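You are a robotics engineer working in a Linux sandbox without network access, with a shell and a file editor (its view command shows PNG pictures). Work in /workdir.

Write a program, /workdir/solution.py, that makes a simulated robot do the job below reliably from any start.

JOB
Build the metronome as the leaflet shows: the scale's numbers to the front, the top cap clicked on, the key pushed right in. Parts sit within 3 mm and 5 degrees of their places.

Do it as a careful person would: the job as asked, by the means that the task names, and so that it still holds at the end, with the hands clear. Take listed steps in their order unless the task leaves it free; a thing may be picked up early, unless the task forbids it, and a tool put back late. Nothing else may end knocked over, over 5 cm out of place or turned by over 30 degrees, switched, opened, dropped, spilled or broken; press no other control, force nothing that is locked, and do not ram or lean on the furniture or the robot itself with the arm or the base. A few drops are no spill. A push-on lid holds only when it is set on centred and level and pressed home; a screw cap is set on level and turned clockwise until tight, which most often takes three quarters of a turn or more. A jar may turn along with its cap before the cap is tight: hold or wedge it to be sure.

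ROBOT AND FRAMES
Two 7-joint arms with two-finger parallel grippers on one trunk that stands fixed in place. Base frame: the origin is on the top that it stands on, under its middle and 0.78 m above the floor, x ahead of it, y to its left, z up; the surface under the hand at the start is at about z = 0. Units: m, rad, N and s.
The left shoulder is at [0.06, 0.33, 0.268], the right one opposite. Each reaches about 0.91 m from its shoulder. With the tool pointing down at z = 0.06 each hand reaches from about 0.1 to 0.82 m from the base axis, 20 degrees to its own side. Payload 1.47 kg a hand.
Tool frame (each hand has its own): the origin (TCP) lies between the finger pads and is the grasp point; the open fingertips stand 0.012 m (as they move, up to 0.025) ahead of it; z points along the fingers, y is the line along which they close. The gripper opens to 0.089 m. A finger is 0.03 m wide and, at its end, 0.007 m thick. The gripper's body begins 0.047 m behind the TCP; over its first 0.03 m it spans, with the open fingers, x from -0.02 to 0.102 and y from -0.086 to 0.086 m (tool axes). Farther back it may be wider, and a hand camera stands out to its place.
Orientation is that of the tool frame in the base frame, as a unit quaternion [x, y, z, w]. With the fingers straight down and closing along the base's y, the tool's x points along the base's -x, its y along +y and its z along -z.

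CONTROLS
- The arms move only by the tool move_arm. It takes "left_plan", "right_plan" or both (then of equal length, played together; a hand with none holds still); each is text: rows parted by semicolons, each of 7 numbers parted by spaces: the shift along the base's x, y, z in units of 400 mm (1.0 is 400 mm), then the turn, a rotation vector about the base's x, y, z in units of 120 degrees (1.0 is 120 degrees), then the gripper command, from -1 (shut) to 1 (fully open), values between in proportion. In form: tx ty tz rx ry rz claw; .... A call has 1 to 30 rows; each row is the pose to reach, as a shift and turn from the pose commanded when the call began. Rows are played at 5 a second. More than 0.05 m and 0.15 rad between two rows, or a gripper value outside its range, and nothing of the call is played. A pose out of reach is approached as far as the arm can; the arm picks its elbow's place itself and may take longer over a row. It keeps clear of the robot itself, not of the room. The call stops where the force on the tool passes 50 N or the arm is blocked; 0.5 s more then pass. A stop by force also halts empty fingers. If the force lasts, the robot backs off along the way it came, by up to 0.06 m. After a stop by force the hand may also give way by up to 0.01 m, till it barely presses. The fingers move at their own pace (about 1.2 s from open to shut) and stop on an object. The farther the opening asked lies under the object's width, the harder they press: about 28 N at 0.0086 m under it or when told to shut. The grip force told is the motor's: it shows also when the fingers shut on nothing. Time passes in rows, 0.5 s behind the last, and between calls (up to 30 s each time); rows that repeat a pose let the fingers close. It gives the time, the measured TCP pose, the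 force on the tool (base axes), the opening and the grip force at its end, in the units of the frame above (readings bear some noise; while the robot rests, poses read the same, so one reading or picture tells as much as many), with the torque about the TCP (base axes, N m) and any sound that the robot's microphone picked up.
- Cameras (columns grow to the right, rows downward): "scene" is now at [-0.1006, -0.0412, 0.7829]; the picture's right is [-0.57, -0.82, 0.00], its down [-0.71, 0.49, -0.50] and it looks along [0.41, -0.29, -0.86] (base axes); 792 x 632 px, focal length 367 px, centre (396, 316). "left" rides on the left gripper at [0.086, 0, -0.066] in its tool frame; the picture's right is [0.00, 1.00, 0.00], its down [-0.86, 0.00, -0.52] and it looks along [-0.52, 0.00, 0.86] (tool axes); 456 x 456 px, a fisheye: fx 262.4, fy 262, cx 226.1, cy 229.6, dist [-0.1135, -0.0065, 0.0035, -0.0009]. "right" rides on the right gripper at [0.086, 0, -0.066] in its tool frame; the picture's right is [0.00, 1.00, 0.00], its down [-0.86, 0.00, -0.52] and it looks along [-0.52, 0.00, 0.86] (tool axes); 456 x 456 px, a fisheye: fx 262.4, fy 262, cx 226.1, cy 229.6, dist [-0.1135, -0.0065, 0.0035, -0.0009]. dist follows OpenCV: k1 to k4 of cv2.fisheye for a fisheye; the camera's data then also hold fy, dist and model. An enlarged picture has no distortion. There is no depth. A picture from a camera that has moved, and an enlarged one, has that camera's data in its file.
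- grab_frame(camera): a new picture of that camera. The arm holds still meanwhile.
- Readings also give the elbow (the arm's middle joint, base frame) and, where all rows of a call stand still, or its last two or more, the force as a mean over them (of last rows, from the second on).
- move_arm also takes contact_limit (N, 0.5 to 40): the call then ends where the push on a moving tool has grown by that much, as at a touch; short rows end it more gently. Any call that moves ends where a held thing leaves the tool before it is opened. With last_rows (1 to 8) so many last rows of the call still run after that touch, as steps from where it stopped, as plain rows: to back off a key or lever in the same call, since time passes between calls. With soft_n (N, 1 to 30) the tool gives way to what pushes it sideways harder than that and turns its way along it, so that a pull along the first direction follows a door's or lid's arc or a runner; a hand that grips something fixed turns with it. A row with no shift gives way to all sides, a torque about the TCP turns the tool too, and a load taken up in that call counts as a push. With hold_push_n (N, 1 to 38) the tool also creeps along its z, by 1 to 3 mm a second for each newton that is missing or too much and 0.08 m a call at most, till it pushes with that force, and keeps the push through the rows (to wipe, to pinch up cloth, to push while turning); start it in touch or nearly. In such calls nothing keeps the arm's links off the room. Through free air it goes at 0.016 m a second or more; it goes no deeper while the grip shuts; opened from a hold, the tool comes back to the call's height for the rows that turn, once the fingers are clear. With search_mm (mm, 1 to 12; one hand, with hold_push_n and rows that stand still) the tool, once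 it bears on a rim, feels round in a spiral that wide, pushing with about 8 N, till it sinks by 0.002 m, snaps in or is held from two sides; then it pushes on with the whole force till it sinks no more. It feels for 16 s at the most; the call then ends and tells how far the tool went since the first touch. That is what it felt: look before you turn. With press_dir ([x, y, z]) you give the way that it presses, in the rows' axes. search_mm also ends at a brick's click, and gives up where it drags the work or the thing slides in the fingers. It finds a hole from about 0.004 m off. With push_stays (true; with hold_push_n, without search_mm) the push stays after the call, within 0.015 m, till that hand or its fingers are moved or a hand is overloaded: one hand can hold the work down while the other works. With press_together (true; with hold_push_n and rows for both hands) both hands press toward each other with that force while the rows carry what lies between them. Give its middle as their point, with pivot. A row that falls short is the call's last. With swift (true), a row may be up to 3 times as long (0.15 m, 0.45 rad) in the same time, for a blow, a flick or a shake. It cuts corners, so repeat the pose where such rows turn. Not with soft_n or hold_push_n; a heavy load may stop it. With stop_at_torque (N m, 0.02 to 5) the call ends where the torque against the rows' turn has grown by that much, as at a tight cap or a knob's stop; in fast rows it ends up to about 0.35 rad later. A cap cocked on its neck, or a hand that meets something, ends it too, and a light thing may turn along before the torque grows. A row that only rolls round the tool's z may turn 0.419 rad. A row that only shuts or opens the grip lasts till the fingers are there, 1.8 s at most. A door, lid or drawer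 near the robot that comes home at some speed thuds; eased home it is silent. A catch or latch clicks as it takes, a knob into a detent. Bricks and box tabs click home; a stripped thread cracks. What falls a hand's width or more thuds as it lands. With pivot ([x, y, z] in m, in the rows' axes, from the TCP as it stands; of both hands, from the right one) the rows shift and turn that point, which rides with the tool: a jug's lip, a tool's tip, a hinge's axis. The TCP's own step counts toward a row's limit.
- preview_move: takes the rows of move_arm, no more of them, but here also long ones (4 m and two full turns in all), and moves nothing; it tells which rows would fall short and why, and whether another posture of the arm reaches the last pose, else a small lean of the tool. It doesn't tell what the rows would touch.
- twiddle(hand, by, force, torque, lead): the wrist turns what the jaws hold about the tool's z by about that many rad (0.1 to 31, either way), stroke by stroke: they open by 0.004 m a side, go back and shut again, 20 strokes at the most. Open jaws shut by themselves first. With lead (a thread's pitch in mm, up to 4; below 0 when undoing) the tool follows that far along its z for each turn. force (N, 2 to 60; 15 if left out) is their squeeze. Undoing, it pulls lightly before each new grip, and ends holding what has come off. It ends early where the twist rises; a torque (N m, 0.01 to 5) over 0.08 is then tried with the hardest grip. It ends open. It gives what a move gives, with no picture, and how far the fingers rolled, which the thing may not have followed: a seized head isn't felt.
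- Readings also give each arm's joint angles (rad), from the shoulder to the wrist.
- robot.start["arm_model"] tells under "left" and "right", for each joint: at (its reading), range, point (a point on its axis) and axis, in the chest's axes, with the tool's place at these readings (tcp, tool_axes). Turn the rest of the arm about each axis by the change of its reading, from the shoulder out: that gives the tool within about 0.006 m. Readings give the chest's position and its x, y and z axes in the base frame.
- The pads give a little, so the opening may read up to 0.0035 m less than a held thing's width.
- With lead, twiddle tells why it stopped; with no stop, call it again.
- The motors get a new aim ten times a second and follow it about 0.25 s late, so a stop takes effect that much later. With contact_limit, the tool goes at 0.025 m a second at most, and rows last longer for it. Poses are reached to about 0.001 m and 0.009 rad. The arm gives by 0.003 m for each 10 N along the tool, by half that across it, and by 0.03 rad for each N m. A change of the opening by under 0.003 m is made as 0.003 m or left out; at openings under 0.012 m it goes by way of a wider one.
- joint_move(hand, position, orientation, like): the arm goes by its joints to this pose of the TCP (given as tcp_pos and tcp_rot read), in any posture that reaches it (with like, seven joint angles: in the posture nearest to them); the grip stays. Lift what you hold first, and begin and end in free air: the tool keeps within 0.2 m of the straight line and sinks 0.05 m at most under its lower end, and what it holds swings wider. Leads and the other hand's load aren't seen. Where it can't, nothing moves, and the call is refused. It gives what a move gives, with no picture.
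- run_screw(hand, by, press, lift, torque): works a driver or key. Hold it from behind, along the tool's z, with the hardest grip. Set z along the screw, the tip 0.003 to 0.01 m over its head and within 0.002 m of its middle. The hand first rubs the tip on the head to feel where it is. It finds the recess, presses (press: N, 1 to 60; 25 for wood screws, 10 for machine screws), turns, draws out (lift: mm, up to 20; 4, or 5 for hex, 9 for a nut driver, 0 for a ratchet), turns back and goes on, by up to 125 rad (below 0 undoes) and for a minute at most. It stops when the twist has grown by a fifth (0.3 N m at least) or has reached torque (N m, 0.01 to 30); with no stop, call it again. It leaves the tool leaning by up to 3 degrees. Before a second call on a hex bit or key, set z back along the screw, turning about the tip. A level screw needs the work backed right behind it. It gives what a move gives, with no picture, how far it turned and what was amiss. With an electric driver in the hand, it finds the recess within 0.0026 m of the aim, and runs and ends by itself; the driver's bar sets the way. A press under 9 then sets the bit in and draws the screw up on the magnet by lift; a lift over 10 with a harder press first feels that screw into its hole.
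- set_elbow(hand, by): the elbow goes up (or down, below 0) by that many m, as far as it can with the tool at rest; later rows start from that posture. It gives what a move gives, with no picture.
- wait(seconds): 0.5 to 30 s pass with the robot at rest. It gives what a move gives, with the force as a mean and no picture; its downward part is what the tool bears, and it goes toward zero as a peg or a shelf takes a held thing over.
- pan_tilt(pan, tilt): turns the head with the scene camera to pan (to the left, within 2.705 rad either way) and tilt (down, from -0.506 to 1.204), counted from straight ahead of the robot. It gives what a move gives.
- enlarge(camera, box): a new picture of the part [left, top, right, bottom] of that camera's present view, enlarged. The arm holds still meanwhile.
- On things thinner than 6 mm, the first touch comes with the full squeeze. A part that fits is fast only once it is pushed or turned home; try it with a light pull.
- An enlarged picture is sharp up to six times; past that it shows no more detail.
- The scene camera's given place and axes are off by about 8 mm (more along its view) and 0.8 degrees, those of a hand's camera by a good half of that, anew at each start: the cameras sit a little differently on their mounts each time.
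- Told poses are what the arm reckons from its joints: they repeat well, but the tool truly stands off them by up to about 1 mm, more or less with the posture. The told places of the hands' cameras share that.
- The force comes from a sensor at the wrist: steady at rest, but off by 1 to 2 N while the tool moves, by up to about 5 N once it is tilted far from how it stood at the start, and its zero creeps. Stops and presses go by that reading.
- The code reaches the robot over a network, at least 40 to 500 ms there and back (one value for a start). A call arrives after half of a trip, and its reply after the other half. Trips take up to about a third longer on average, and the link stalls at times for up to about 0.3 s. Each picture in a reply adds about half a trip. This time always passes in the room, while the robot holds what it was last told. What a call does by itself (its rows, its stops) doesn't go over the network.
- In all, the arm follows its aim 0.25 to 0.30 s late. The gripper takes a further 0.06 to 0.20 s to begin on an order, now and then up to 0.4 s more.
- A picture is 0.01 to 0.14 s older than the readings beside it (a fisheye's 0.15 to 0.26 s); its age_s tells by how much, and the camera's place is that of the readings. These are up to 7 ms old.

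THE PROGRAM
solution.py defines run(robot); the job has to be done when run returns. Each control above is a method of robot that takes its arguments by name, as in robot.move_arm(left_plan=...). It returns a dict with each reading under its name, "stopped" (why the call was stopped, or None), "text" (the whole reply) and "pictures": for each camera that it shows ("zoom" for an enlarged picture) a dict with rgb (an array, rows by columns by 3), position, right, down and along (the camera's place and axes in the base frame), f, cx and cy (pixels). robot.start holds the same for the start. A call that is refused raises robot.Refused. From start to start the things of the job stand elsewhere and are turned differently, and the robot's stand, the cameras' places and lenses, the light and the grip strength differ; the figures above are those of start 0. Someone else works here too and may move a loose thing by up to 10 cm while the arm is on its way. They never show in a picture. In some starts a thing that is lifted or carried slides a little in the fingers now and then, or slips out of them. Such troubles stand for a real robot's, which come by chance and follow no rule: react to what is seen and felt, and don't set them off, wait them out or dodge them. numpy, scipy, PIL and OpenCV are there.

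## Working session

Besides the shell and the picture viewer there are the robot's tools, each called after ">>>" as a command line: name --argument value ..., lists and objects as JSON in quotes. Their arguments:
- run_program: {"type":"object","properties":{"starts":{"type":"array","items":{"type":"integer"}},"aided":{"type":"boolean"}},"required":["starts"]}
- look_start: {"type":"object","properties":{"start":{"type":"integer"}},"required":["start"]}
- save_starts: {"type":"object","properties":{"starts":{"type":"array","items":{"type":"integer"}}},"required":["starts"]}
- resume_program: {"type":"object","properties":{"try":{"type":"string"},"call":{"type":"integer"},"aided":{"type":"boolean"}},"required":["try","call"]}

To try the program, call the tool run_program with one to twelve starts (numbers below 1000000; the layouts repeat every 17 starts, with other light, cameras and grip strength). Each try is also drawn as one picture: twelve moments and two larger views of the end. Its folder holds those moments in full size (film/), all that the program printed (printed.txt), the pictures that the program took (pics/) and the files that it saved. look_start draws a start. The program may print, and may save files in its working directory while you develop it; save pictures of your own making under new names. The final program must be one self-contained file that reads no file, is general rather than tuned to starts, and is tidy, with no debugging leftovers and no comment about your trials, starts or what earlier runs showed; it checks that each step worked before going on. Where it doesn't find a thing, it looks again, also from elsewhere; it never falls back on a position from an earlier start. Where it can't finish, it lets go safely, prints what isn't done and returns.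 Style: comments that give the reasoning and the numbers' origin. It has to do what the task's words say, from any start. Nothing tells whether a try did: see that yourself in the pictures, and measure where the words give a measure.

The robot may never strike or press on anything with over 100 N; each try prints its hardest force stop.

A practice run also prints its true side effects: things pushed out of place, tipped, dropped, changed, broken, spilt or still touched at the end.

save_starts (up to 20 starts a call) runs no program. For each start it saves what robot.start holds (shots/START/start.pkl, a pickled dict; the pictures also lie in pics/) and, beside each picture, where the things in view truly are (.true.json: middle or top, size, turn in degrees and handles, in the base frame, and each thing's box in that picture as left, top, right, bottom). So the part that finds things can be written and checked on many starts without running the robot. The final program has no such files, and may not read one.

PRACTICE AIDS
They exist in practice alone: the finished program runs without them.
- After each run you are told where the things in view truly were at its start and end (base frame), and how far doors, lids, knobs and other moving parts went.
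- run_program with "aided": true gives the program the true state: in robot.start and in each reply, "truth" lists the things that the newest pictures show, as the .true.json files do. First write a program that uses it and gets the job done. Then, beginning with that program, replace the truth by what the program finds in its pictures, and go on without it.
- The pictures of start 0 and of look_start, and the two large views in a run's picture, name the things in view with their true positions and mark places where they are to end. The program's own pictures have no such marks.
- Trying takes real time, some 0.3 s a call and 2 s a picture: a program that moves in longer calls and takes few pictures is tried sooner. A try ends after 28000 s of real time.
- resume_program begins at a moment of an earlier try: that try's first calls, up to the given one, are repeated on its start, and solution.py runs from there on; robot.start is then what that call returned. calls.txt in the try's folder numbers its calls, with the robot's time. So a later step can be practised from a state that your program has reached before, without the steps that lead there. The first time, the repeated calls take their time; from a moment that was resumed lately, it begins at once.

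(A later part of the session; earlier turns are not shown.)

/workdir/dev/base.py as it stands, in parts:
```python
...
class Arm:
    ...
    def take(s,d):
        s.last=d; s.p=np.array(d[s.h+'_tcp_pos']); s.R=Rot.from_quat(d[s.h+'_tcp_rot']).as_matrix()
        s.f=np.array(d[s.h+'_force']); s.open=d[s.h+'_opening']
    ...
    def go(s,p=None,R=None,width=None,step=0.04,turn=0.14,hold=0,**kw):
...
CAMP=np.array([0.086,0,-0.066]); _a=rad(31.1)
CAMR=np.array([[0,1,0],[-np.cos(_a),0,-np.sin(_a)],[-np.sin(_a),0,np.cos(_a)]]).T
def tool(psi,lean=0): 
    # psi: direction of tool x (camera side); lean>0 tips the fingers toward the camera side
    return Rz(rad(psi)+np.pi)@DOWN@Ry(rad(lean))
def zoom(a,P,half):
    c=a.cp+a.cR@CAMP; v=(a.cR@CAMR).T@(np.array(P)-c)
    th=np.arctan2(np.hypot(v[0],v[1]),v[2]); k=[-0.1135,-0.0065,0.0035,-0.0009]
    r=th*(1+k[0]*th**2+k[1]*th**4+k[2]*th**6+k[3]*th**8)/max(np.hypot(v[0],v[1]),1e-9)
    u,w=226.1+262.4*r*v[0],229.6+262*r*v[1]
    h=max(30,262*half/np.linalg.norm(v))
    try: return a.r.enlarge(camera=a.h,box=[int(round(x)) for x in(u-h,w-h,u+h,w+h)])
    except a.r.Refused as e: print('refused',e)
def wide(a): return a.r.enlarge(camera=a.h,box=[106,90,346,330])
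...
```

View /tmp/m.png

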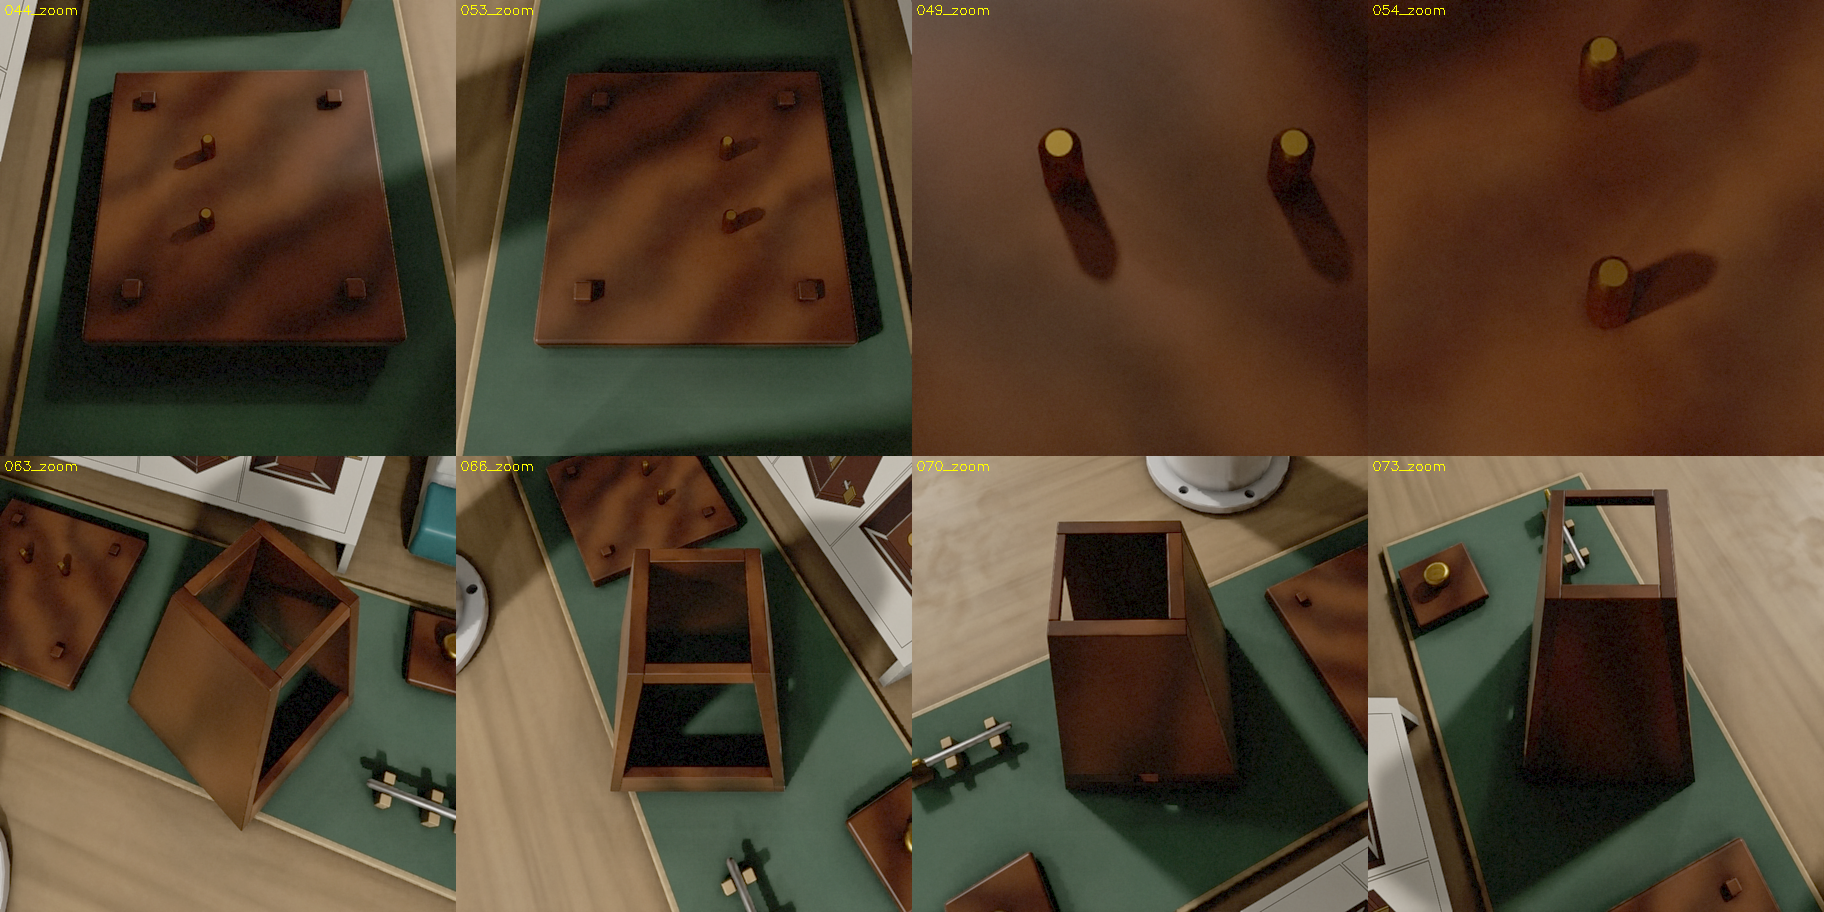

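View /tmp/m2.png

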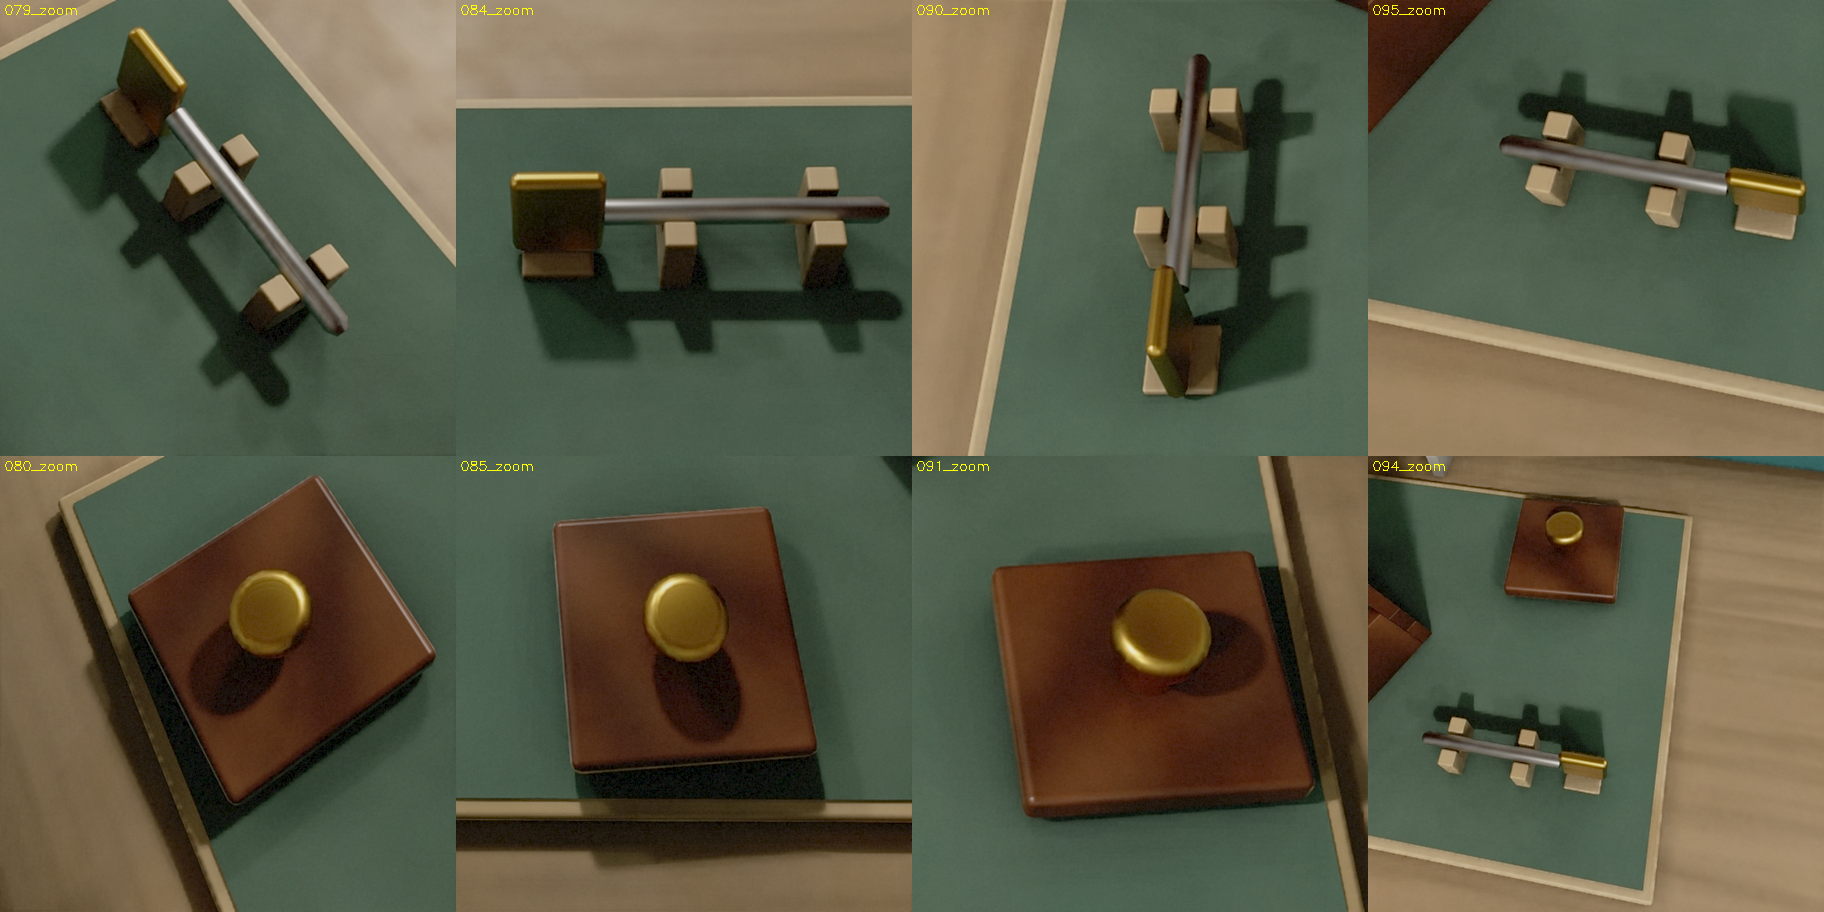

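```bash
cd /workdir; cat > dev/logger.py <<'E'

# ---- development harness (not part of the final program)
import pickle as _pk, traceback as _tb, cv2 as _cv
class _Log:
    def __init__(s,r):
        s._r=r; s.Refused=r.Refused; s.start=r.start; s.log=[]; s._add('start',{},r.start)
    def _add(s,n,k,o):
        o=dict(o); o['pictures']={c:{**p,'rgb':_cv.imencode('.png',p['rgb'])[1]} for c,p in o.get('pictures',{}).items()}
        s.log.append((n,k,o))
    def __getattr__(s,n):
        f=getattr(s._r,n)
        def g(**k):
            try: o=f(**k)
            except s._r.Refused as e:
                s.log.append((n,k,{'refused':str(e)})); raise
            s._add(n,k,o); return o
        return g
_run=run
def run(robot):
    global _LOG
    _LOG=r=_Log(robot)
    try: _run(r)
    except Exception: _tb.print_exc(file=__import__('sys').stdout)
    finally: _pk.dump(r.log,open('log.pkl','wb'))
E
cat > dev/e3.py <<'E'
def run(robot):
    a=Arm(robot,'right'); l=Arm(robot,'left')
    l.go([0.25,0.05,0.45]); l.go([0.3,0.33,0.45],tool(90))
    a.go([0.2,-0.6,0.33],tool(-120))
    def view(P,psi,lean,dist,half,extra=[],via=0.27):
        R=tool(psi,lean); d=R@CAMR@np.array([0,-0.12,1]); d/=np.linalg.norm(d)
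        p=np.array(P)-d*dist-R@CAMP
        if via:
            a.go([a.cp[0],a.cp[1],max(via,a.cp[2])]); a.go([p[0],p[1],max(via,p[2])],R)
        o=a.go(p,R,hold=3); print(psi,lean,p.round(3),o['right_joint angles'])
        wide(a); zoom(a,P,half)
        for Q,h in extra: zoom(a,Q,h)
    C=[0.233,-0.477,0.10]
    view(C,-115,-40,0.27,0.11,[([0.233,-0.477,0.18],0.04),([0.31,-0.601,0.022],0.04)])
    view([0.31,-0.601,0.02],-170,-35,0.2,0.04,[([0.211,-0.601,0.022],0.042)])
    view([0.31,-0.601,0.02],-100,-40,0.2,0.04,[([0.211,-0.601,0.022],0.042)])
    view([0.233,-0.477,0.12],-25,-12,0.25,0.11,[([0.275,-0.497,0.03],0.04),([0.233,-0.477,0.19],0.04)])
    view([0.228,-0.487,0.19],-115,25,0.18,0.04)
    view([0.259,-0.31,0.02],90,-35,0.2,0.08,[([0.275,-0.31,0.025],0.03)],via=0.3) if 0 else 0
    S=[0.305,-0.14,0.085]
    ex=[([0.309,-0.175,0.145],0.03),([0.309,-0.175,0.03],0.03),([0.302,-0.103,0.15],0.03),([0.302,-0.103,0.09],0.03),([0.302,-0.103,0.03],0.03),([0.221,-0.147,0.016],0.02)]
    view(S,-90,-20,0.22,0.1,ex)
    view(S,-170,-15,0.22,0.1,ex)
    view(S,110,-15,0.22,0.1,ex)
    P=[0.259,-0.31,0.02]
    for psi,lean in[(90,-15),(90,25),(0,25),(-90,25),(-160,25),(-160,0)]:
        view(P,psi,lean,0.33,0.08,via=0.3)
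    a.go([0.2,-0.75,0.3],tool(-90))
    a.go([0.1,-0.75,0.15],tool(-90))
    for w in(0.089,0.05,0.02,0.0):
        o=a.go(width=w,hold=6); print(o['right_opening'])
        robot.grab_frame(camera='right'); zoom(a,a.cp+a.cR@[0,0,0.005],0.03+w/2)
    l.go([0.3,0.2,0.45]); 
    a.go([0.2,-0.6,0.35]); a.go([0.25,-0.1,0.4],tool(-90,0)); a.go([0.2,-0.02,0.5],tool(-90,-60),hold=3)
    o=robot.pan_tilt(pan=0,tilt=0.75); robot.grab_frame(camera='scene'); robot.enlarge(camera='scene',box=[296,216,596,416])
E
cat dev/base.py dev/e3.py dev/logger.py > solution.py
```

```text
(no output)
```

>>> run_program --starts '[0]'

```text
start 0: the program ran to its end; ended at 93 s after 118 calls; force stops 0; side effects: none; picture: runs/005_start0/film.png
truly, at the start (base frame, m): clockwork movement middle [0.211, -0.015, 0.028], turned 26.0 degrees; tempo scale middle [0.309, -0.175, 0.083], turned -90.0 degrees; pendulum rod middle [0.302, -0.103, 0.086], turned -90.0 degrees; sliding weight middle [0.221, -0.147, 0.016], turned 131.0 degrees; pyramid case middle [0.233, -0.477, 0.1], turned -25.0 degrees; winding key middle [0.211, -0.601, 0.022], turned -90.0 degrees; top cap middle [0.31, -0.601, 0.022], turned 94.0 degrees; battery tester middle [0.592, 0.07, 0.563], turned 7.0 degrees; mug middle [0.588, -0.119, 0.588], turned -95.0 degrees; desk calculator seven button middle [0.541, -0.261, 0.561], slid to -0.0 (shut 0.0, open 0.003); desk calculator eight button middle [0.566, -0.258, 0.561], slid to -0.0 (shut 0.0, open 0.003); desk calculator four button middle [0.544, -0.287, 0.561], slid to -0.0 (shut 0.0, open 0.003); silver bangle middle [0.28, -0.82, 0.006], turned 0.0 degrees; desk calculator middle [0.582, -0.275, 0.549], turned 7.0 degrees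; bench lamp middle [0.501, 0.01, 0.228], turned -90.0 degrees; ultrasonic cleaner start button middle [0.407, -0.72, 0.048], slid to -0.0 (shut 0.0, open 0.003)
truly, at the end (base frame, m): clockwork movement middle [0.211, -0.015, 0.028], turned 26.0 degrees; tempo scale middle [0.309, -0.175, 0.083], turned -90.0 degrees; pendulum rod middle [0.302, -0.103, 0.086], turned -90.0 degrees; sliding weight middle [0.221, -0.147, 0.016], turned 131.0 degrees; pyramid case middle [0.233, -0.477, 0.1], turned -25.0 degrees; top cap middle [0.31, -0.601, 0.022], turned 94.0 degrees; rechargeable battery middle [0.555, 0.213, 0.547], turned -103.0 degrees; rechargeable battery middle [0.565, 0.151, 0.547], turned -85.0 degrees; rechargeable battery middle [0.536, -0.423, 0.547], turned -85.0 degrees; desk calculator four button middle [0.544, -0.287, 0.561], slid to -0.0 (shut 0.0, open 0.003); desk calculator one button middle [0.547, -0.313, 0.561], slid to -0.0 (shut 0.0, open 0.003); desk calculator seven button middle [0.541, -0.261, 0.561], slid to -0.0 (shut 0.0, open 0.003); desk calculator clear button middle [0.55, -0.339, 0.561], slid to -0.0 (shut 0.0, open 0.003); battery tester middle [0.592, 0.07, 0.563], turned 7.0 degrees; cell phone middle [0.595, 0.047, 0.545], turned -75.0 degrees; desk calculator five button middle [0.57, -0.284, 0.561], slid to -0.0 (shut 0.0, open 0.003)
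truly, parts that move: desk calculator seven button slides from 0 (shut) to 3 (open) mm: -0 at the start, -0 to -0 on the way, -0 at the end; desk calculator eight button slides from 0 (shut) to 3 (open) mm: -0 at the start, -0 to -0 on the way, -0 at the end; desk calculator four button slides from 0 (shut) to 3 (open) mm: -0 at the start, -0 to -0 on the way, -0 at the end; ultrasonic cleaner start button slides from 0 (shut) to 3 (open) mm: -0 at the start, -0 to -0 on the way, -0 at the end; ultrasonic cleaner lid turns from 0 (shut) to 100 (open) degrees: -0 at the start, -0 to -0 on the way, -0 at the end; bench lamp switch slides from 0 (shut) to 2 (open) mm: -0 at the start, -0 to -0 on the way, -0 at the end; desk calculator one button slides from 0 (shut) to 3 (open) mm: -0 at the start, -0 to -0 on the way, -0 at the end; desk calculator clear button slides from 0 (shut) to 3 (open) mm: -0 at the start, -0 to -0 on the way, -0 at the end
 [-0.581, -1.772, 0.853, 2.73, 1.072, 1.782, 2.761]
OFF [ 0.29163899 -0.10329093  0.27      ] [ 0.271  -0.1395  0.2703]
OFF [ 0.29163899 -0.10329093  0.21385616] [ 0.271  -0.1403  0.2145]
110 -15 [ 0.292 -0.103  0.214] [-0.565, -1.733, 0.897, 2.683, 1.045, 1.74, 3.032]
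OFF [ 0.29163899 -0.10329093  0.3       ] [ 0.2708 -0.1401  0.3004]
OFF [ 0.259      -0.20132669  0.3       ] [ 0.246  -0.2137  0.2997]
OFF [ 0.259      -0.20132669  0.23403057] [ 0.2464 -0.213   0.2338]
90 -15 [ 0.259 -0.201  0.234] [-0.705, -1.871, 0.698, 2.751, 0.852, 1.894, 3.065]
OFF [ 0.259      -0.20132669  0.3       ] [ 0.2455 -0.2131  0.3002]
OFF [ 0.259      -0.36432761  0.3       ] [ 0.246  -0.3765  0.2997]
OFF [ 0.259      -0.36432761  0.25381079] [ 0.2459 -0.3758  0.254 ]
90 25 [ 0.259 -0.364  0.254] [-1.038, -0.908, 0.033, 2.737, 0.555, 1.71, 2.487]
OFF [ 0.259      -0.36432761  0.3       ] [ 0.2458 -0.3758  0.3   ]
OFF [ 0.20467239 -0.31        0.3       ] [ 0.2258 -0.3556  0.2996]
OFF [ 0.20467239 -0.31        0.25381079] [ 0.2261 -0.3555  0.2984]
0 25 [ 0.205 -0.31   0.254] [-1.401, -1.429, 0.005, 2.81, 0.667, 1.963, 2.932]
OFF [ 0.20467239 -0.31        0.3       ] [ 0.2256 -0.3556  0.3447]
OFF [ 0.259      -0.25567239  0.3       ] [ 0.2451 -0.3361  0.3439]
OFF [ 0.259      -0.25567239  0.25381079] [ 0.2454 -0.3361  0.3427]
-90 25 [ 0.259 -0.256  0.254] [-2.271, -1.747, -0.054, 2.649, 0.824, 2.522, 3.06]
OFF [ 0.259      -0.25567239  0.3       ] [ 0.2451 -0.3365  0.3889]
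OFF [ 0.31005126 -0.29141886  0.3       ] [ 0.2602 -0.3464  0.3887]
OFF [ 0.31005126 -0.29141886  0.25381079] [ 0.2595 -0.3469  0.3427]
-160 25 [ 0.31  -0.291  0.254] [-3.061, -1.737, -0.225, 2.501, 0.475, 2.95, 2.519]
OFF [ 0.31005126 -0.29141886  0.3       ] [ 0.2599 -0.3465  0.3893]
OFF [ 0.21241458 -0.32695571  0.3       ] [ 0.2239 -0.3595  0.389 ]
OFF [ 0.21241458 -0.32695571  0.25486438] [ 0.2239 -0.3596  0.3889]
-160 0 [ 0.212 -0.327  0.255] [-2.991, -1.487, -0.162, 2.461, 0.524, 2.864, 2.585]
OFF [ 0.2  -0.75  0.3 ] [ 0.2242 -0.361   0.3889]
OFF [ 0.1  -0.75  0.15] [ 0.2242 -0.3609  0.389 ]
OFF [ 0.1  -0.75  0.15] [ 0.2242 -0.3609  0.389 ]
0.0889
refused 492 is not a number from 0 to 456
OFF [ 0.1  -0.75  0.15] [ 0.2242 -0.3609  0.3889]
0.0499
OFF [ 0.1  -0.75  0.15] [ 0.2242 -0.3609  0.3889]
0.0199
OFF [ 0.1  -0.75  0.15] [ 0.2242 -0.3609  0.3889]
0.0
OFF [ 0.2  -0.6   0.35] [ 0.2417 -0.3349  0.4241]
OFF [ 0.25 -0.1   0.4 ] [ 0.2419 -0.3326  0.4239]
OFF [ 0.2  -0.02  0.5 ] [ 0.2396 -0.3288  0.429 ]
```

```bash
cd /workdir; cat > dev/off.py <<'E'
import pickle,cv2,numpy as np,json
from scipy.spatial.transform import Rotation as Rot
from scipy.optimize import least_squares
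np.set_printoptions(precision=4,suppress=True,linewidth=160)
def loadlog(run):
    import glob
    L=pickle.load(open(glob.glob(f'/workdir/runs/{run}*/log.pkl')[0],'rb'))
    for n,k,o in L:
        for c,p in o.get('pictures',{}).items(): p['rgb']=cv2.imdecode(p['rgb'],1)
    return L
def views(run,hand='right'):
    V=[];last=None
    for i,(n,k,o) in enumerate(loadlog(run)):
        if hand+'_tcp_pos' in o: last=o
        for c,p in o.get('pictures',{}).items():
            if k.get('camera')==hand:
                V.append(dict(p,call=i,kind=c,box=k.get('box'),tp=np.array(last[hand+'_tcp_pos']),tR=Rot.from_quat(last[hand+'_tcp_rot']).as_matrix(),q=last[hand+'_joint angles']))
    return V
def cam(v,x):
    R=np.array([v['right'],v['down'],v['along']]).T
    return np.array(v['position'])+v['tR']@x[:3], Rot.from_rotvec(v['tR']@x[3:6]).as_matrix()@R
def rays(v,x,uv):
    c,R=cam(v,x); uv=np.atleast_2d(uv)
    d=np.c_[(uv[:,0]-v['cx'])/v['f'],(uv[:,1]-v['cy'])/v['f'],np.ones(len(uv))]@R.T
    return c,d/np.linalg.norm(d,axis=1)[:,None]
def proj(v,x,P):
    c,R=cam(v,x); q=(np.atleast_2d(P)-c)@R
    return q[:,:2]/q[:,2:]*v['f']+[v['cx'],v['cy']]
def sheet(ims,cols,out='/tmp/m.png',g=0.55,labels=None,rot=False):
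    h=max(i.shape[0] for i in ims); w=max(i.shape[1] for i in ims); rows=(len(ims)+cols-1)//cols
    M=np.zeros((rows*h,cols*w,3),np.uint8)
    for k,i in enumerate(ims):
        if rot: i=i[::-1,::-1]
        i=np.ascontiguousarray((255*(i/255.)**g).astype(np.uint8)[:,:,::-1])
        cv2.putText(i,str(labels[k] if labels is not None else k),(4,14),0,0.45,(0,255,255),1)
        M[k//cols*h:k//cols*h+i.shape[0],k%cols*w:k%cols*w+i.shape[1]]=i
    cv2.imwrite(out,M)
E
cat > /tmp/a.py <<'E'
import sys; sys.path.insert(0,'/workdir/dev')
from off import *
V=views('005')
for i in (0,1,2,3,4,5): v=V[i]; print(i,v['box'],v['f'],v['cx'],v['cy'],(v['tR'].T@np.array([v['right'],v['down'],v['along']]).T).T.ravel(), v['tR'].T@(v['position']-v['tp']))
idx=[1,2,5,6,8,11,12,15,17,18,19,20,21,22,23,25]
sheet([V[i]['rgb'] for i in idx[:8]],4,labels=idx[:8],rot=True)
sheet([V[i]['rgb'] for i in idx[8:]],4,labels=idx[8:],rot=True,out='/tmp/m2.png')
E
python3 /tmp/a.py; head -12 runs/005_start0/printed.txt
```

```text
0 [106, 90, 346, 330] 374.5 228.0 273.8 [-0.001   1.0001  0.0006 -0.8559 -0.0006 -0.5171 -0.517  -0.001   0.856 ] [ 0.0866  0.0009 -0.0656]
1 [119, 92, 333, 305] 436.2 228.0 303.6 [-0.001   1.0001  0.0006 -0.856  -0.0006 -0.5171 -0.517  -0.001   0.856 ] [ 0.0866  0.0009 -0.0656]
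2 [184, 233, 269, 319] 1294.0 225.6 -16.8 [-0.001   1.0001  0.0006 -0.856  -0.0006 -0.5171 -0.517  -0.001   0.856 ] [ 0.0866  0.0009 -0.0656]
3 [73, 67, 147, 141] 699.1 681.7 717.3 [-0.001   1.0001  0.0006 -0.856  -0.0006 -0.5171 -0.517  -0.0011  0.856 ] [ 0.0866  0.0009 -0.0656]
4 [106, 90, 346, 330] 374.5 228.0 273.8 [-0.      1.     -0.0003 -0.8557 -0.0002 -0.5173 -0.5174  0.0003  0.8557] [ 0.0869  0.0009 -0.0655]
5 [174, 146, 279, 251] 1066.0 226.0 365.6 [ 0.      1.     -0.0002 -0.8558 -0.0001 -0.5174 -0.5174  0.0002  0.8557] [ 0.0869  0.0009 -0.0656]
-115 -40 [ 0.176 -0.599  0.222] [-1.157, -0.113, -0.288, 2.224, 0.323, 1.637, 0.492]
-170 -35 [ 0.247 -0.612  0.118] [-1.176, -0.262, -0.11, 2.74, 0.873, 0.799, 1.012]
-100 -40 [ 0.298 -0.672  0.112] [-1.103, 0.431, -0.073, 1.859, 0.387, 1.48, 0.407]
-25 -12 [ 0.278 -0.498  0.275] [-0.827, -0.525, 0.164, 2.358, 0.028, 1.508, -0.26]
-115 25 [ 0.25  -0.44   0.274] [-1.126, -1.237, 0.684, 2.642, 0.236, 1.473, 1.192]
-90 -20 [ 0.305 -0.19   0.21 ] [-0.75, -1.126, 0.75, 2.697, 0.979, 1.62, 1.114]
-170 -15 [ 0.267 -0.147  0.214] [-0.581, -1.772, 0.853, 2.73, 1.072, 1.782, 2.761]
OFF [ 0.29163899 -0.10329093  0.27      ] [ 0.271  -0.1395  0.2703]
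OFF [ 0.29163899 -0.10329093  0.21385616] [ 0.271  -0.1403  0.2145]
110 -15 [ 0.292 -0.103  0.214] [-0.565, -1.733, 0.897, 2.683, 1.045, 1.74, 3.032]
OFF [ 0.29163899 -0.10329093  0.3       ] [ 0.2708 -0.1401  0.3004]
OFF [ 0.259      -0.20132669  0.3       ] [ 0.246  -0.2137  0.2997]
```

View /tmp/m.png

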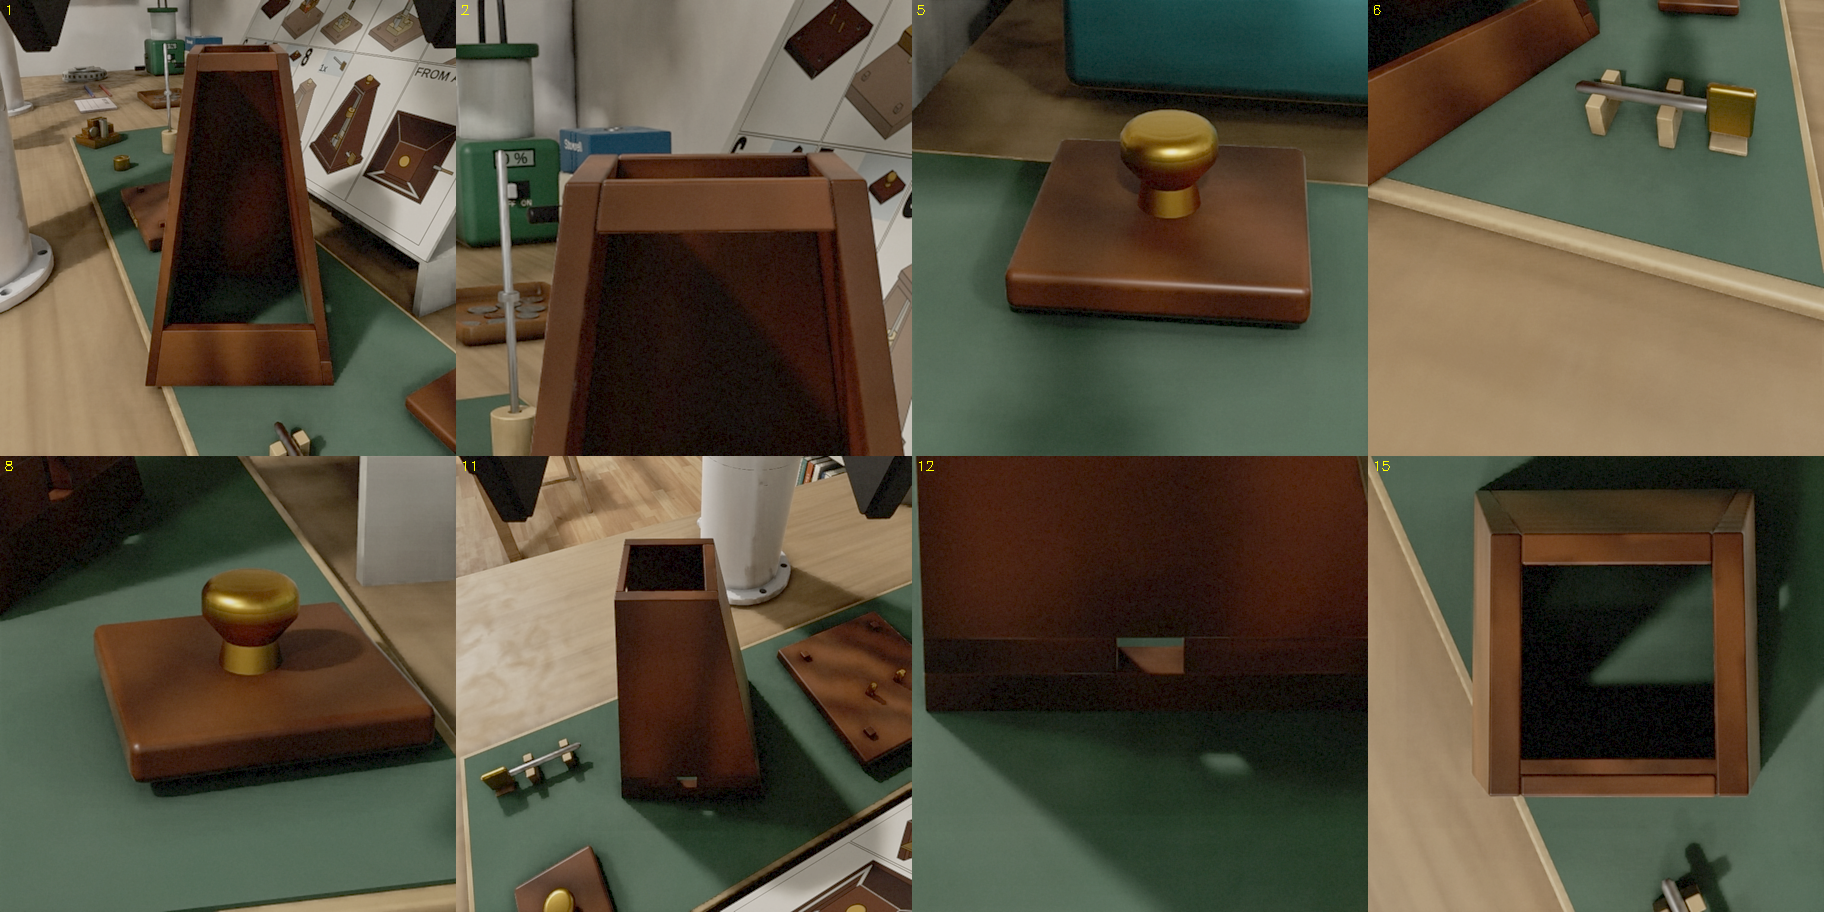

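View /tmp/m2.png

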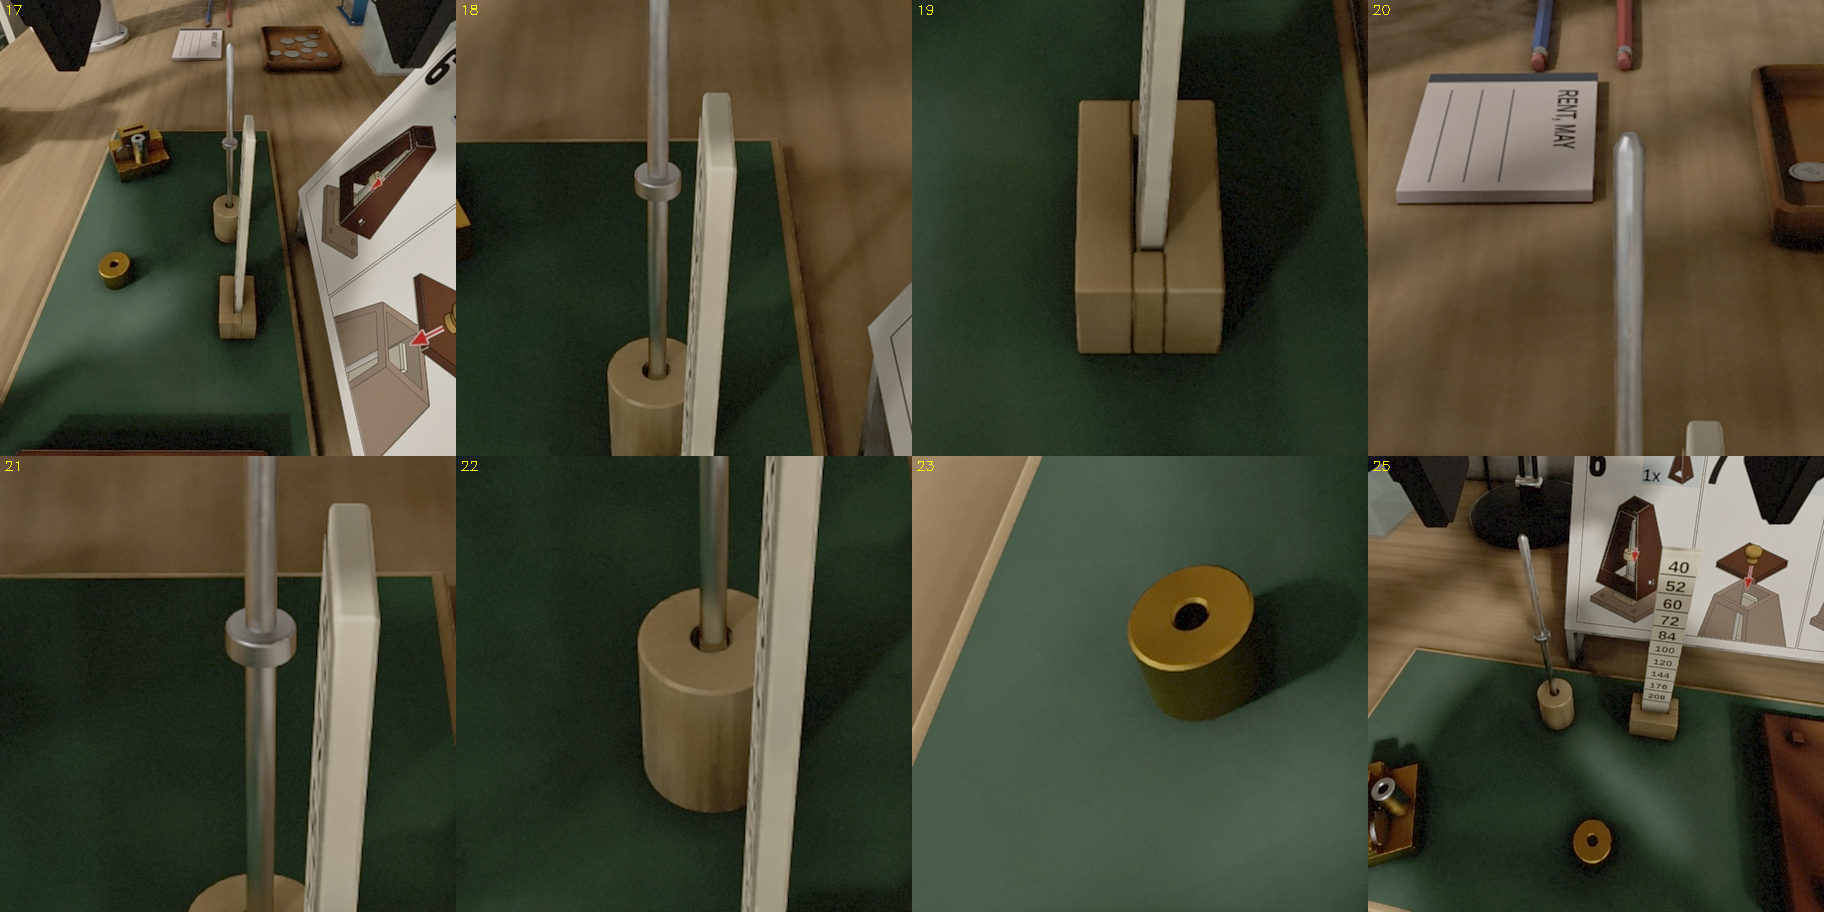

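```bash
cd /workdir; cat >> dev/off.py <<'E'
_a=np.radians(31.15)
CAMR=np.array([[0,1,0],[-np.cos(_a),0,-np.sin(_a)],[-np.sin(_a),0,np.cos(_a)]]).T
CAMP=np.array([0.0866,0.0009,-0.0656])
def picviews(run):
    import glob
    V={}
    for f in sorted(glob.glob(f'/workdir/runs/{run}*/pics/*zoom.png')):
        v=json.load(open(f[:-3]+'json')); v['rgb']=cv2.imread(f)[:,:,::-1].copy()
        v['tR']=np.array([v['right'],v['down'],v['along']]).T@CAMR.T; v['tp']=v['position']-v['tR']@CAMP
        V[int(f.split('/')[-1][:3])]=v
    return V
def tri(obs,x):
    A=np.zeros((3,3));b=np.zeros(3);rs=[]
    for v,uv in obs:
        c,d=rays(v,x,np.array(uv,float)); M=np.eye(3)-np.outer(d,d); A+=M;b+=M@c; rs.append((M,c))
    P=np.linalg.solve(A,b); return P,max(np.linalg.norm(M@(P-c)) for M,c in rs)
E
cat > /tmp/a.py <<'E'
import sys; sys.path.insert(0,'/workdir/dev')
from off import *
M=[]
for s in range(17):
    d=pickle.load(open(f'/workdir/shots/{s}/start.pkl','rb'))
    for h in('right','left'):
        p=d['pictures'][h]; R=Rot.from_quat(d[h+'_tcp_rot']).as_matrix()
        M.append([*(R.T@(p['position']-d[h+'_tcp_pos'])),*Rot.from_matrix(R.T@np.array([p['right'],p['down'],p['along']]).T@CAMR.T).as_rotvec()])
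M=np.array(M)*1000; print(M[::2].mean(0),M[::2].std(0),M[1::2].mean(0))
V=[v for r in('004','005') for v in picviews(r).values() if v['f']<700]
V=V[:-8]
print(len(V))
sift=cv2.SIFT_create(contrastThreshold=0.015,enable_precise_upscale=True)
F=[]
for v in V:
    g=cv2.cvtColor((255*(v['rgb']/255.)**0.6).astype(np.uint8),cv2.COLOR_RGB2GRAY); k,d=sift.detectAndCompute(g,None); F.append((np.array([p.pt for p in k]),d,np.array([p.size for p in k])))
bf=cv2.BFMatcher(); pairs=[]
x0=np.zeros(6)
def gap(i,j,a,b,x,o=0,dc=0):
    c1,d1=rays(V[i],x,a+o);c2,d2=rays(V[j],x,b+o); n=np.cross(d1,d2); s=np.linalg.norm(n,axis=1); B=c2-c1+dc
    t=np.einsum('ij,ij->i',np.cross(B,d2),n)/s**2
    return (n@B)/s,t,c1+d1*t[:,None]
for i in range(len(V)):
    for j in range(i):
        if np.linalg.norm(np.array(V[i]['position'])-V[j]['position'])<0.03: continue
        m=[a for a,b in bf.knnMatch(F[i][1],F[j][1],k=2) if a.distance<0.7*b.distance and F[i][2][a.queryIdx]<12]
        if len(m)<8: continue
        a=F[i][0][[t.queryIdx for t in m]];b=F[j][0][[t.trainIdx for t in m]]
        g,t,P=gap(i,j,a,b,x0); ok=(abs(g)<0.015)&(t>0.12)&(t<0.6)&(P[:,2]>-0.04)
        if ok.sum()>=8: pairs.append((i,j,a[ok],b[ok]))
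print(len(pairs),sum(len(p[2]) for p in pairs))
for o in(0,0.5):
    f=lambda x:np.concatenate([gap(*p,x/1000,o)[0] for p in pairs])*1000
    x=least_squares(f,x0,loss='soft_l1').x; r=least_squares(f,x,loss='cauchy',f_scale=0.3); print(o,r.x,np.median(abs(r.fun)),r.cost)
print(np.array([np.median(gap(*p,r.x/1000,o)[0])*1000 for p in pairs if len(p[2])>20]).round(2))
E
python3 /tmp/a.py
```

```text
[ 86.4688   0.9997 -65.6334   0.3668   0.2915   0.0893] [0.1352 0.1468 0.1671 1.1789 0.9359 1.2554] [ 86.7432  -0.0664 -66.9027   0.0088   0.2505   0.2869]
48
166 3352
0 [  4.2657   1.0822  -0.1223 -14.2781  -2.7902  -4.8597] 0.5357770659025729 301.2455872144672
0.5 [  4.2354   1.0382   0.0028 -13.4335  -1.6996  -4.1688] 0.5327317011995232 300.85080361979203
[ 0.07  0.74  0.56  0.66  0.21 -0.52 -0.2   0.71 -0.16  0.2   0.17  1.7   0.24  0.14  0.12  0.28 -0.65  0.09 -0.59  0.24  0.31  0.27  0.12  0.26  0.21  0.18
  0.1   1.65  0.33  0.04  0.14 -0.42 -0.23 -0.21  0.09 -0.13  0.17  0.08 -0.28 -0.01  0.01 -0.29 -0.21]
```

```bash
cd /workdir; cat > /tmp/a.py <<'E'
import sys; sys.path.insert(0,'/workdir/dev')
from off import *
np.set_printoptions(precision=1)
V=picviews('004'); W=views('005'); x=np.array([4.24,1.04,0,-13.4,-1.7,-4.2])/1000
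# pixel convention
for a,b in((0,2),(4,5),(16,18),(16,21)):
    A,B=W[a],W[b]; k=A['f']/B['f']
    M=np.array([[k,0,A['cx']-k*B['cx']],[0,k,A['cy']-k*B['cy']]])
    g=lambda v:cv2.cvtColor(v['rgb'],cv2.COLOR_RGB2GRAY).astype(np.float32)
    wa=cv2.warpAffine(g(A),M,(456,456),flags=cv2.INTER_CUBIC|cv2.WARP_INVERSE_MAP)
    _,m=cv2.findTransformECC(cv2.GaussianBlur(g(B),(0,0),2),wa,np.eye(2,3,dtype=np.float32),cv2.MOTION_TRANSLATION); print('shift %.2f %.2f'%tuple(m[:,2]),'expect if corner conv %.2f'%(-0.5/k+0.5))
def T(name,o,yaw,*obs,S=V):
    P,e=tri([(S[i],(455.5-u%456,455.5-v%456)) for i,u,v in obs],x)
    print(name,Rot.from_euler('z',-yaw,degrees=True).apply(P-o)*1000,'%.1f'%(e*1000))
o=np.array([0.211,-0.015,0.008]);y=116
for n,a,b in [('pl FL',(1022,357),(1290,560)),('pl FR',(1301,357),(1043,561)),('pl BL',(1037,105),(1311,812)),('pl BR',(1283,105),(1031,814)),('sock',(1161,252),(1168,517)),('tw FL',(1080,203),(1246,555)),('tw BR',(1239,120),(1089,637)),('mid FL',(1019,237),(1304,592)),('mid BR',(1297,156),(1029,672)),('slot FR',(1222,172),(1110,584)),('slot BL',(1102,148),(1229,607))]: T(n,o,y,(25,*a),(38,*b))
T('hole R',o,y,(38,1077,761),(18,168,154),(31,346,754));T('hole L',o,y,(38,1261,759),(18,164,311),(31,337,597))
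o=np.array([0.259,-0.31,0.008]);y=0
for n,a,b in [('c+-',(116,72),(857,342)),('c--',(366,70),(535,343)),('c++',(83,341),(819,73)),('c-+',(405,340),(568,75)),('peg-',(208,139),(731,215)),('peg+',(205,214),(727,141)),('st+-',(148,98),(808,289)),('st-+',(356,288),(600,99)),('st++',(132,288),(787,98)),('st--',(334,96),(582,290))]: T(n,o,y,(44,*a),(53,*b))
o=np.array([0.233,-0.477,0.008]);y=65
T('top FL',o,y,(66,629,675),(73,1668,490),(70,1058,521));T('top FR',o,y,(66,770,674),(73,1550,490),(70,1047,636))
T('top BL',o,y,(66,636,549),(73,1677,597),(70,1181,521));T('top BR',o,y,(66,760,548),(73,1545,598),(70,1186,634))
T('bot FR',o,y,(66,785,791),(70,1065,788),(63,353,707));T('bot FL',o,y,(66,611,790),(63,242,830));T('bot BR',o,y,(70,1241,790),(73,1523,783));T('bot BL',o,y,(63,128,700),(73,1694,781))
T('keyhole',o,y,(70,1149,778),(63,1149,778)) if 0 else 0
o=np.array([0.211,-0.601,0.008]);y=0
T('key tip',o,y,(84,889,210),(95,1500,145),(79,344,331));T('wing out top',o,y,(84,511,179),(95,1806,186));T('wing in top',o,y,(84,605,179),(95,1730,175));T('post+x wing',o,y,(84,680,234),(95,1675,145));T('post-x tip',o,y,(84,821,178),(95,1543,178))
o=np.array([0.31,-0.601,0.008]);y=184
T('knob',o,y,(85,685,613),(91,1162,630),(80,270,610));T('c',o,y,(85,553,521),(91,1025,800));T('c',o,y,(85,770,508),(91,992,569));T('c',o,y,(85,817,754),(91,1253,551));T('c',o,y,(85,572,771),(91,1315,781))
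o=np.array([0.259,-0.31,0.008]);y=0
T('rod tip',o,y,(17,230,43),(25,1522,536),S=W);T('collar',o,y,(17,230,143),(25,1542,634),S=W);T('rod holder',o,y,(17,228,204),(25,1555,690),S=W);T('weight',o,y,(17,114,264),(25,1592,841),S=W);T('scale top',o,y,(17,249,127),(25,1681,549),S=W);T('scale holder --',o,y,(17,219,322),(25,1677,727),S=W);T('scale holder -+',o,y,(17,220,277),(25,1629,721),S=W)
E
python3 /tmp/a.py
```

```text
shift -0.37 0.02 expect if corner conv -1.23
shift -0.21 -0.26 expect if corner conv -0.92
shift -0.93 -0.18 expect if corner conv -1.00
shift -1.90 -0.47 expect if corner conv -1.77
pl FL [-26.   24.8  12.3] 0.0
pl FR [-26.  -23.4  12.3] 0.3
pl BL [25.9 24.9 12.5] 0.2
pl BR [ 25.9 -23.4  12.1] 0.0
sock [-18.2   0.7  37.6] 0.2
tw FL [-9.9 13.6 38.2] 0.1
tw BR [  5.8 -12.4  38. ] 0.2
mid FL [-9.9 24.7 26.2] 0.1
mid BR [  5.8 -23.3  26.2] 0.1
slot FR [-4.3 -9.2 38.1] 0.1
slot BL [ 0.3 10.3 38.2] 0.1
hole R [ 16.1 -15.4  11.8] 0.3
hole L [16.1 17.  12.2] 0.3
c+- [ 59.3 -60.3  14.8] 0.3
c-- [-59.6 -60.6  14.8] 0.3
c++ [59.9 59.  13. ] 0.2
c-+ [-59.9  58.7  13.1] 0.2
peg- [ 13.9 -16.9  28.9] 0.0
peg+ [14.1 15.4 28.1] 0.4
st+- [ 42.2 -42.6  19.9] 0.0
st-+ [-42.5  41.4  19.4] 0.0
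st++ [42.1 41.3 19.4] 0.1
st-- [-42.4 -42.9  20.2] 0.2
top FL [-37.8  24.4 182.9] 0.6
top FR [-37.7 -23.9 183. ] 0.3
top BL [ 11.2  24.2 183.1] 0.5
top BR [ 11.2 -23.6 183.3] 0.2
bot FR [-55.8 -53.   -3.9] 2.0
bot FL [-55.4  53.2   4.1] 0.4
bot BR [ 53.6 -53.5  -1.9] 1.1
bot BL [51.8 53.6  2. ] 0.3
key tip [-0.4 35.9 13.6] 0.6
wing out top [  0.4 -36.2  25.2] 0.1
wing in top [ -0.1 -19.1  24.3] 0.4
post+x wing [ 6.2 -4.4 15. ] 0.1
post-x tip [-6.3 23.5 15.3] 0.2
knob [ 0.1  0.5 25.6] 0.1
c [26.3 25.7 10.7] 0.5
c [ 26.2 -26.2   8.1] 0.1
c [-26.6 -25.3   9.5] 0.2
c [-26.3  25.9  10.8] 0.5
rod tip [ 43.1 208.6 154. ] 0.6
collar [ 42.9 206.5  86.6] 0.1
rod holder [ 41.2 202.9  31.9] 0.0
weight [-39.1 162.2  14.1] 0.5
scale top [ 51.  134.7 149. ] 0.1
scale holder -- [ 35.6 118.2  19.4] 0.6
scale holder -+ [ 35.6 150.3  16.7] 0.4
```

```bash
cd /workdir; cat > /tmp/a.py <<'E'
import sys; sys.path.insert(0,'/workdir/dev')
from off import *
W=views('005'); L=loadlog('005')
s=L[-2][2]['pictures']['scene']; P=np.array(L[-3][2]['right_tcp_pos'])-s['position']
u=int(s['cx']+s['f']*(P@s['right'])/(P@s['along']));v=int(s['cy']+s['f']*(P@s['down'])/(P@s['along']));print(u,v)
sheet([W[i]['rgb'] for i in(-7,-2,-3,-1)],4,rot=True,g=0.45)
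for i in(-3,-1): print({k:W[i][k] for k in('f','cx','cy')})
E
python3 /tmp/a.py
```

```text
645 365
{'f': 434.3, 'cx': 228.0, 'cy': 13.3}
{'f': 648.6, 'cx': 226.4, 'cy': -40.8}
```

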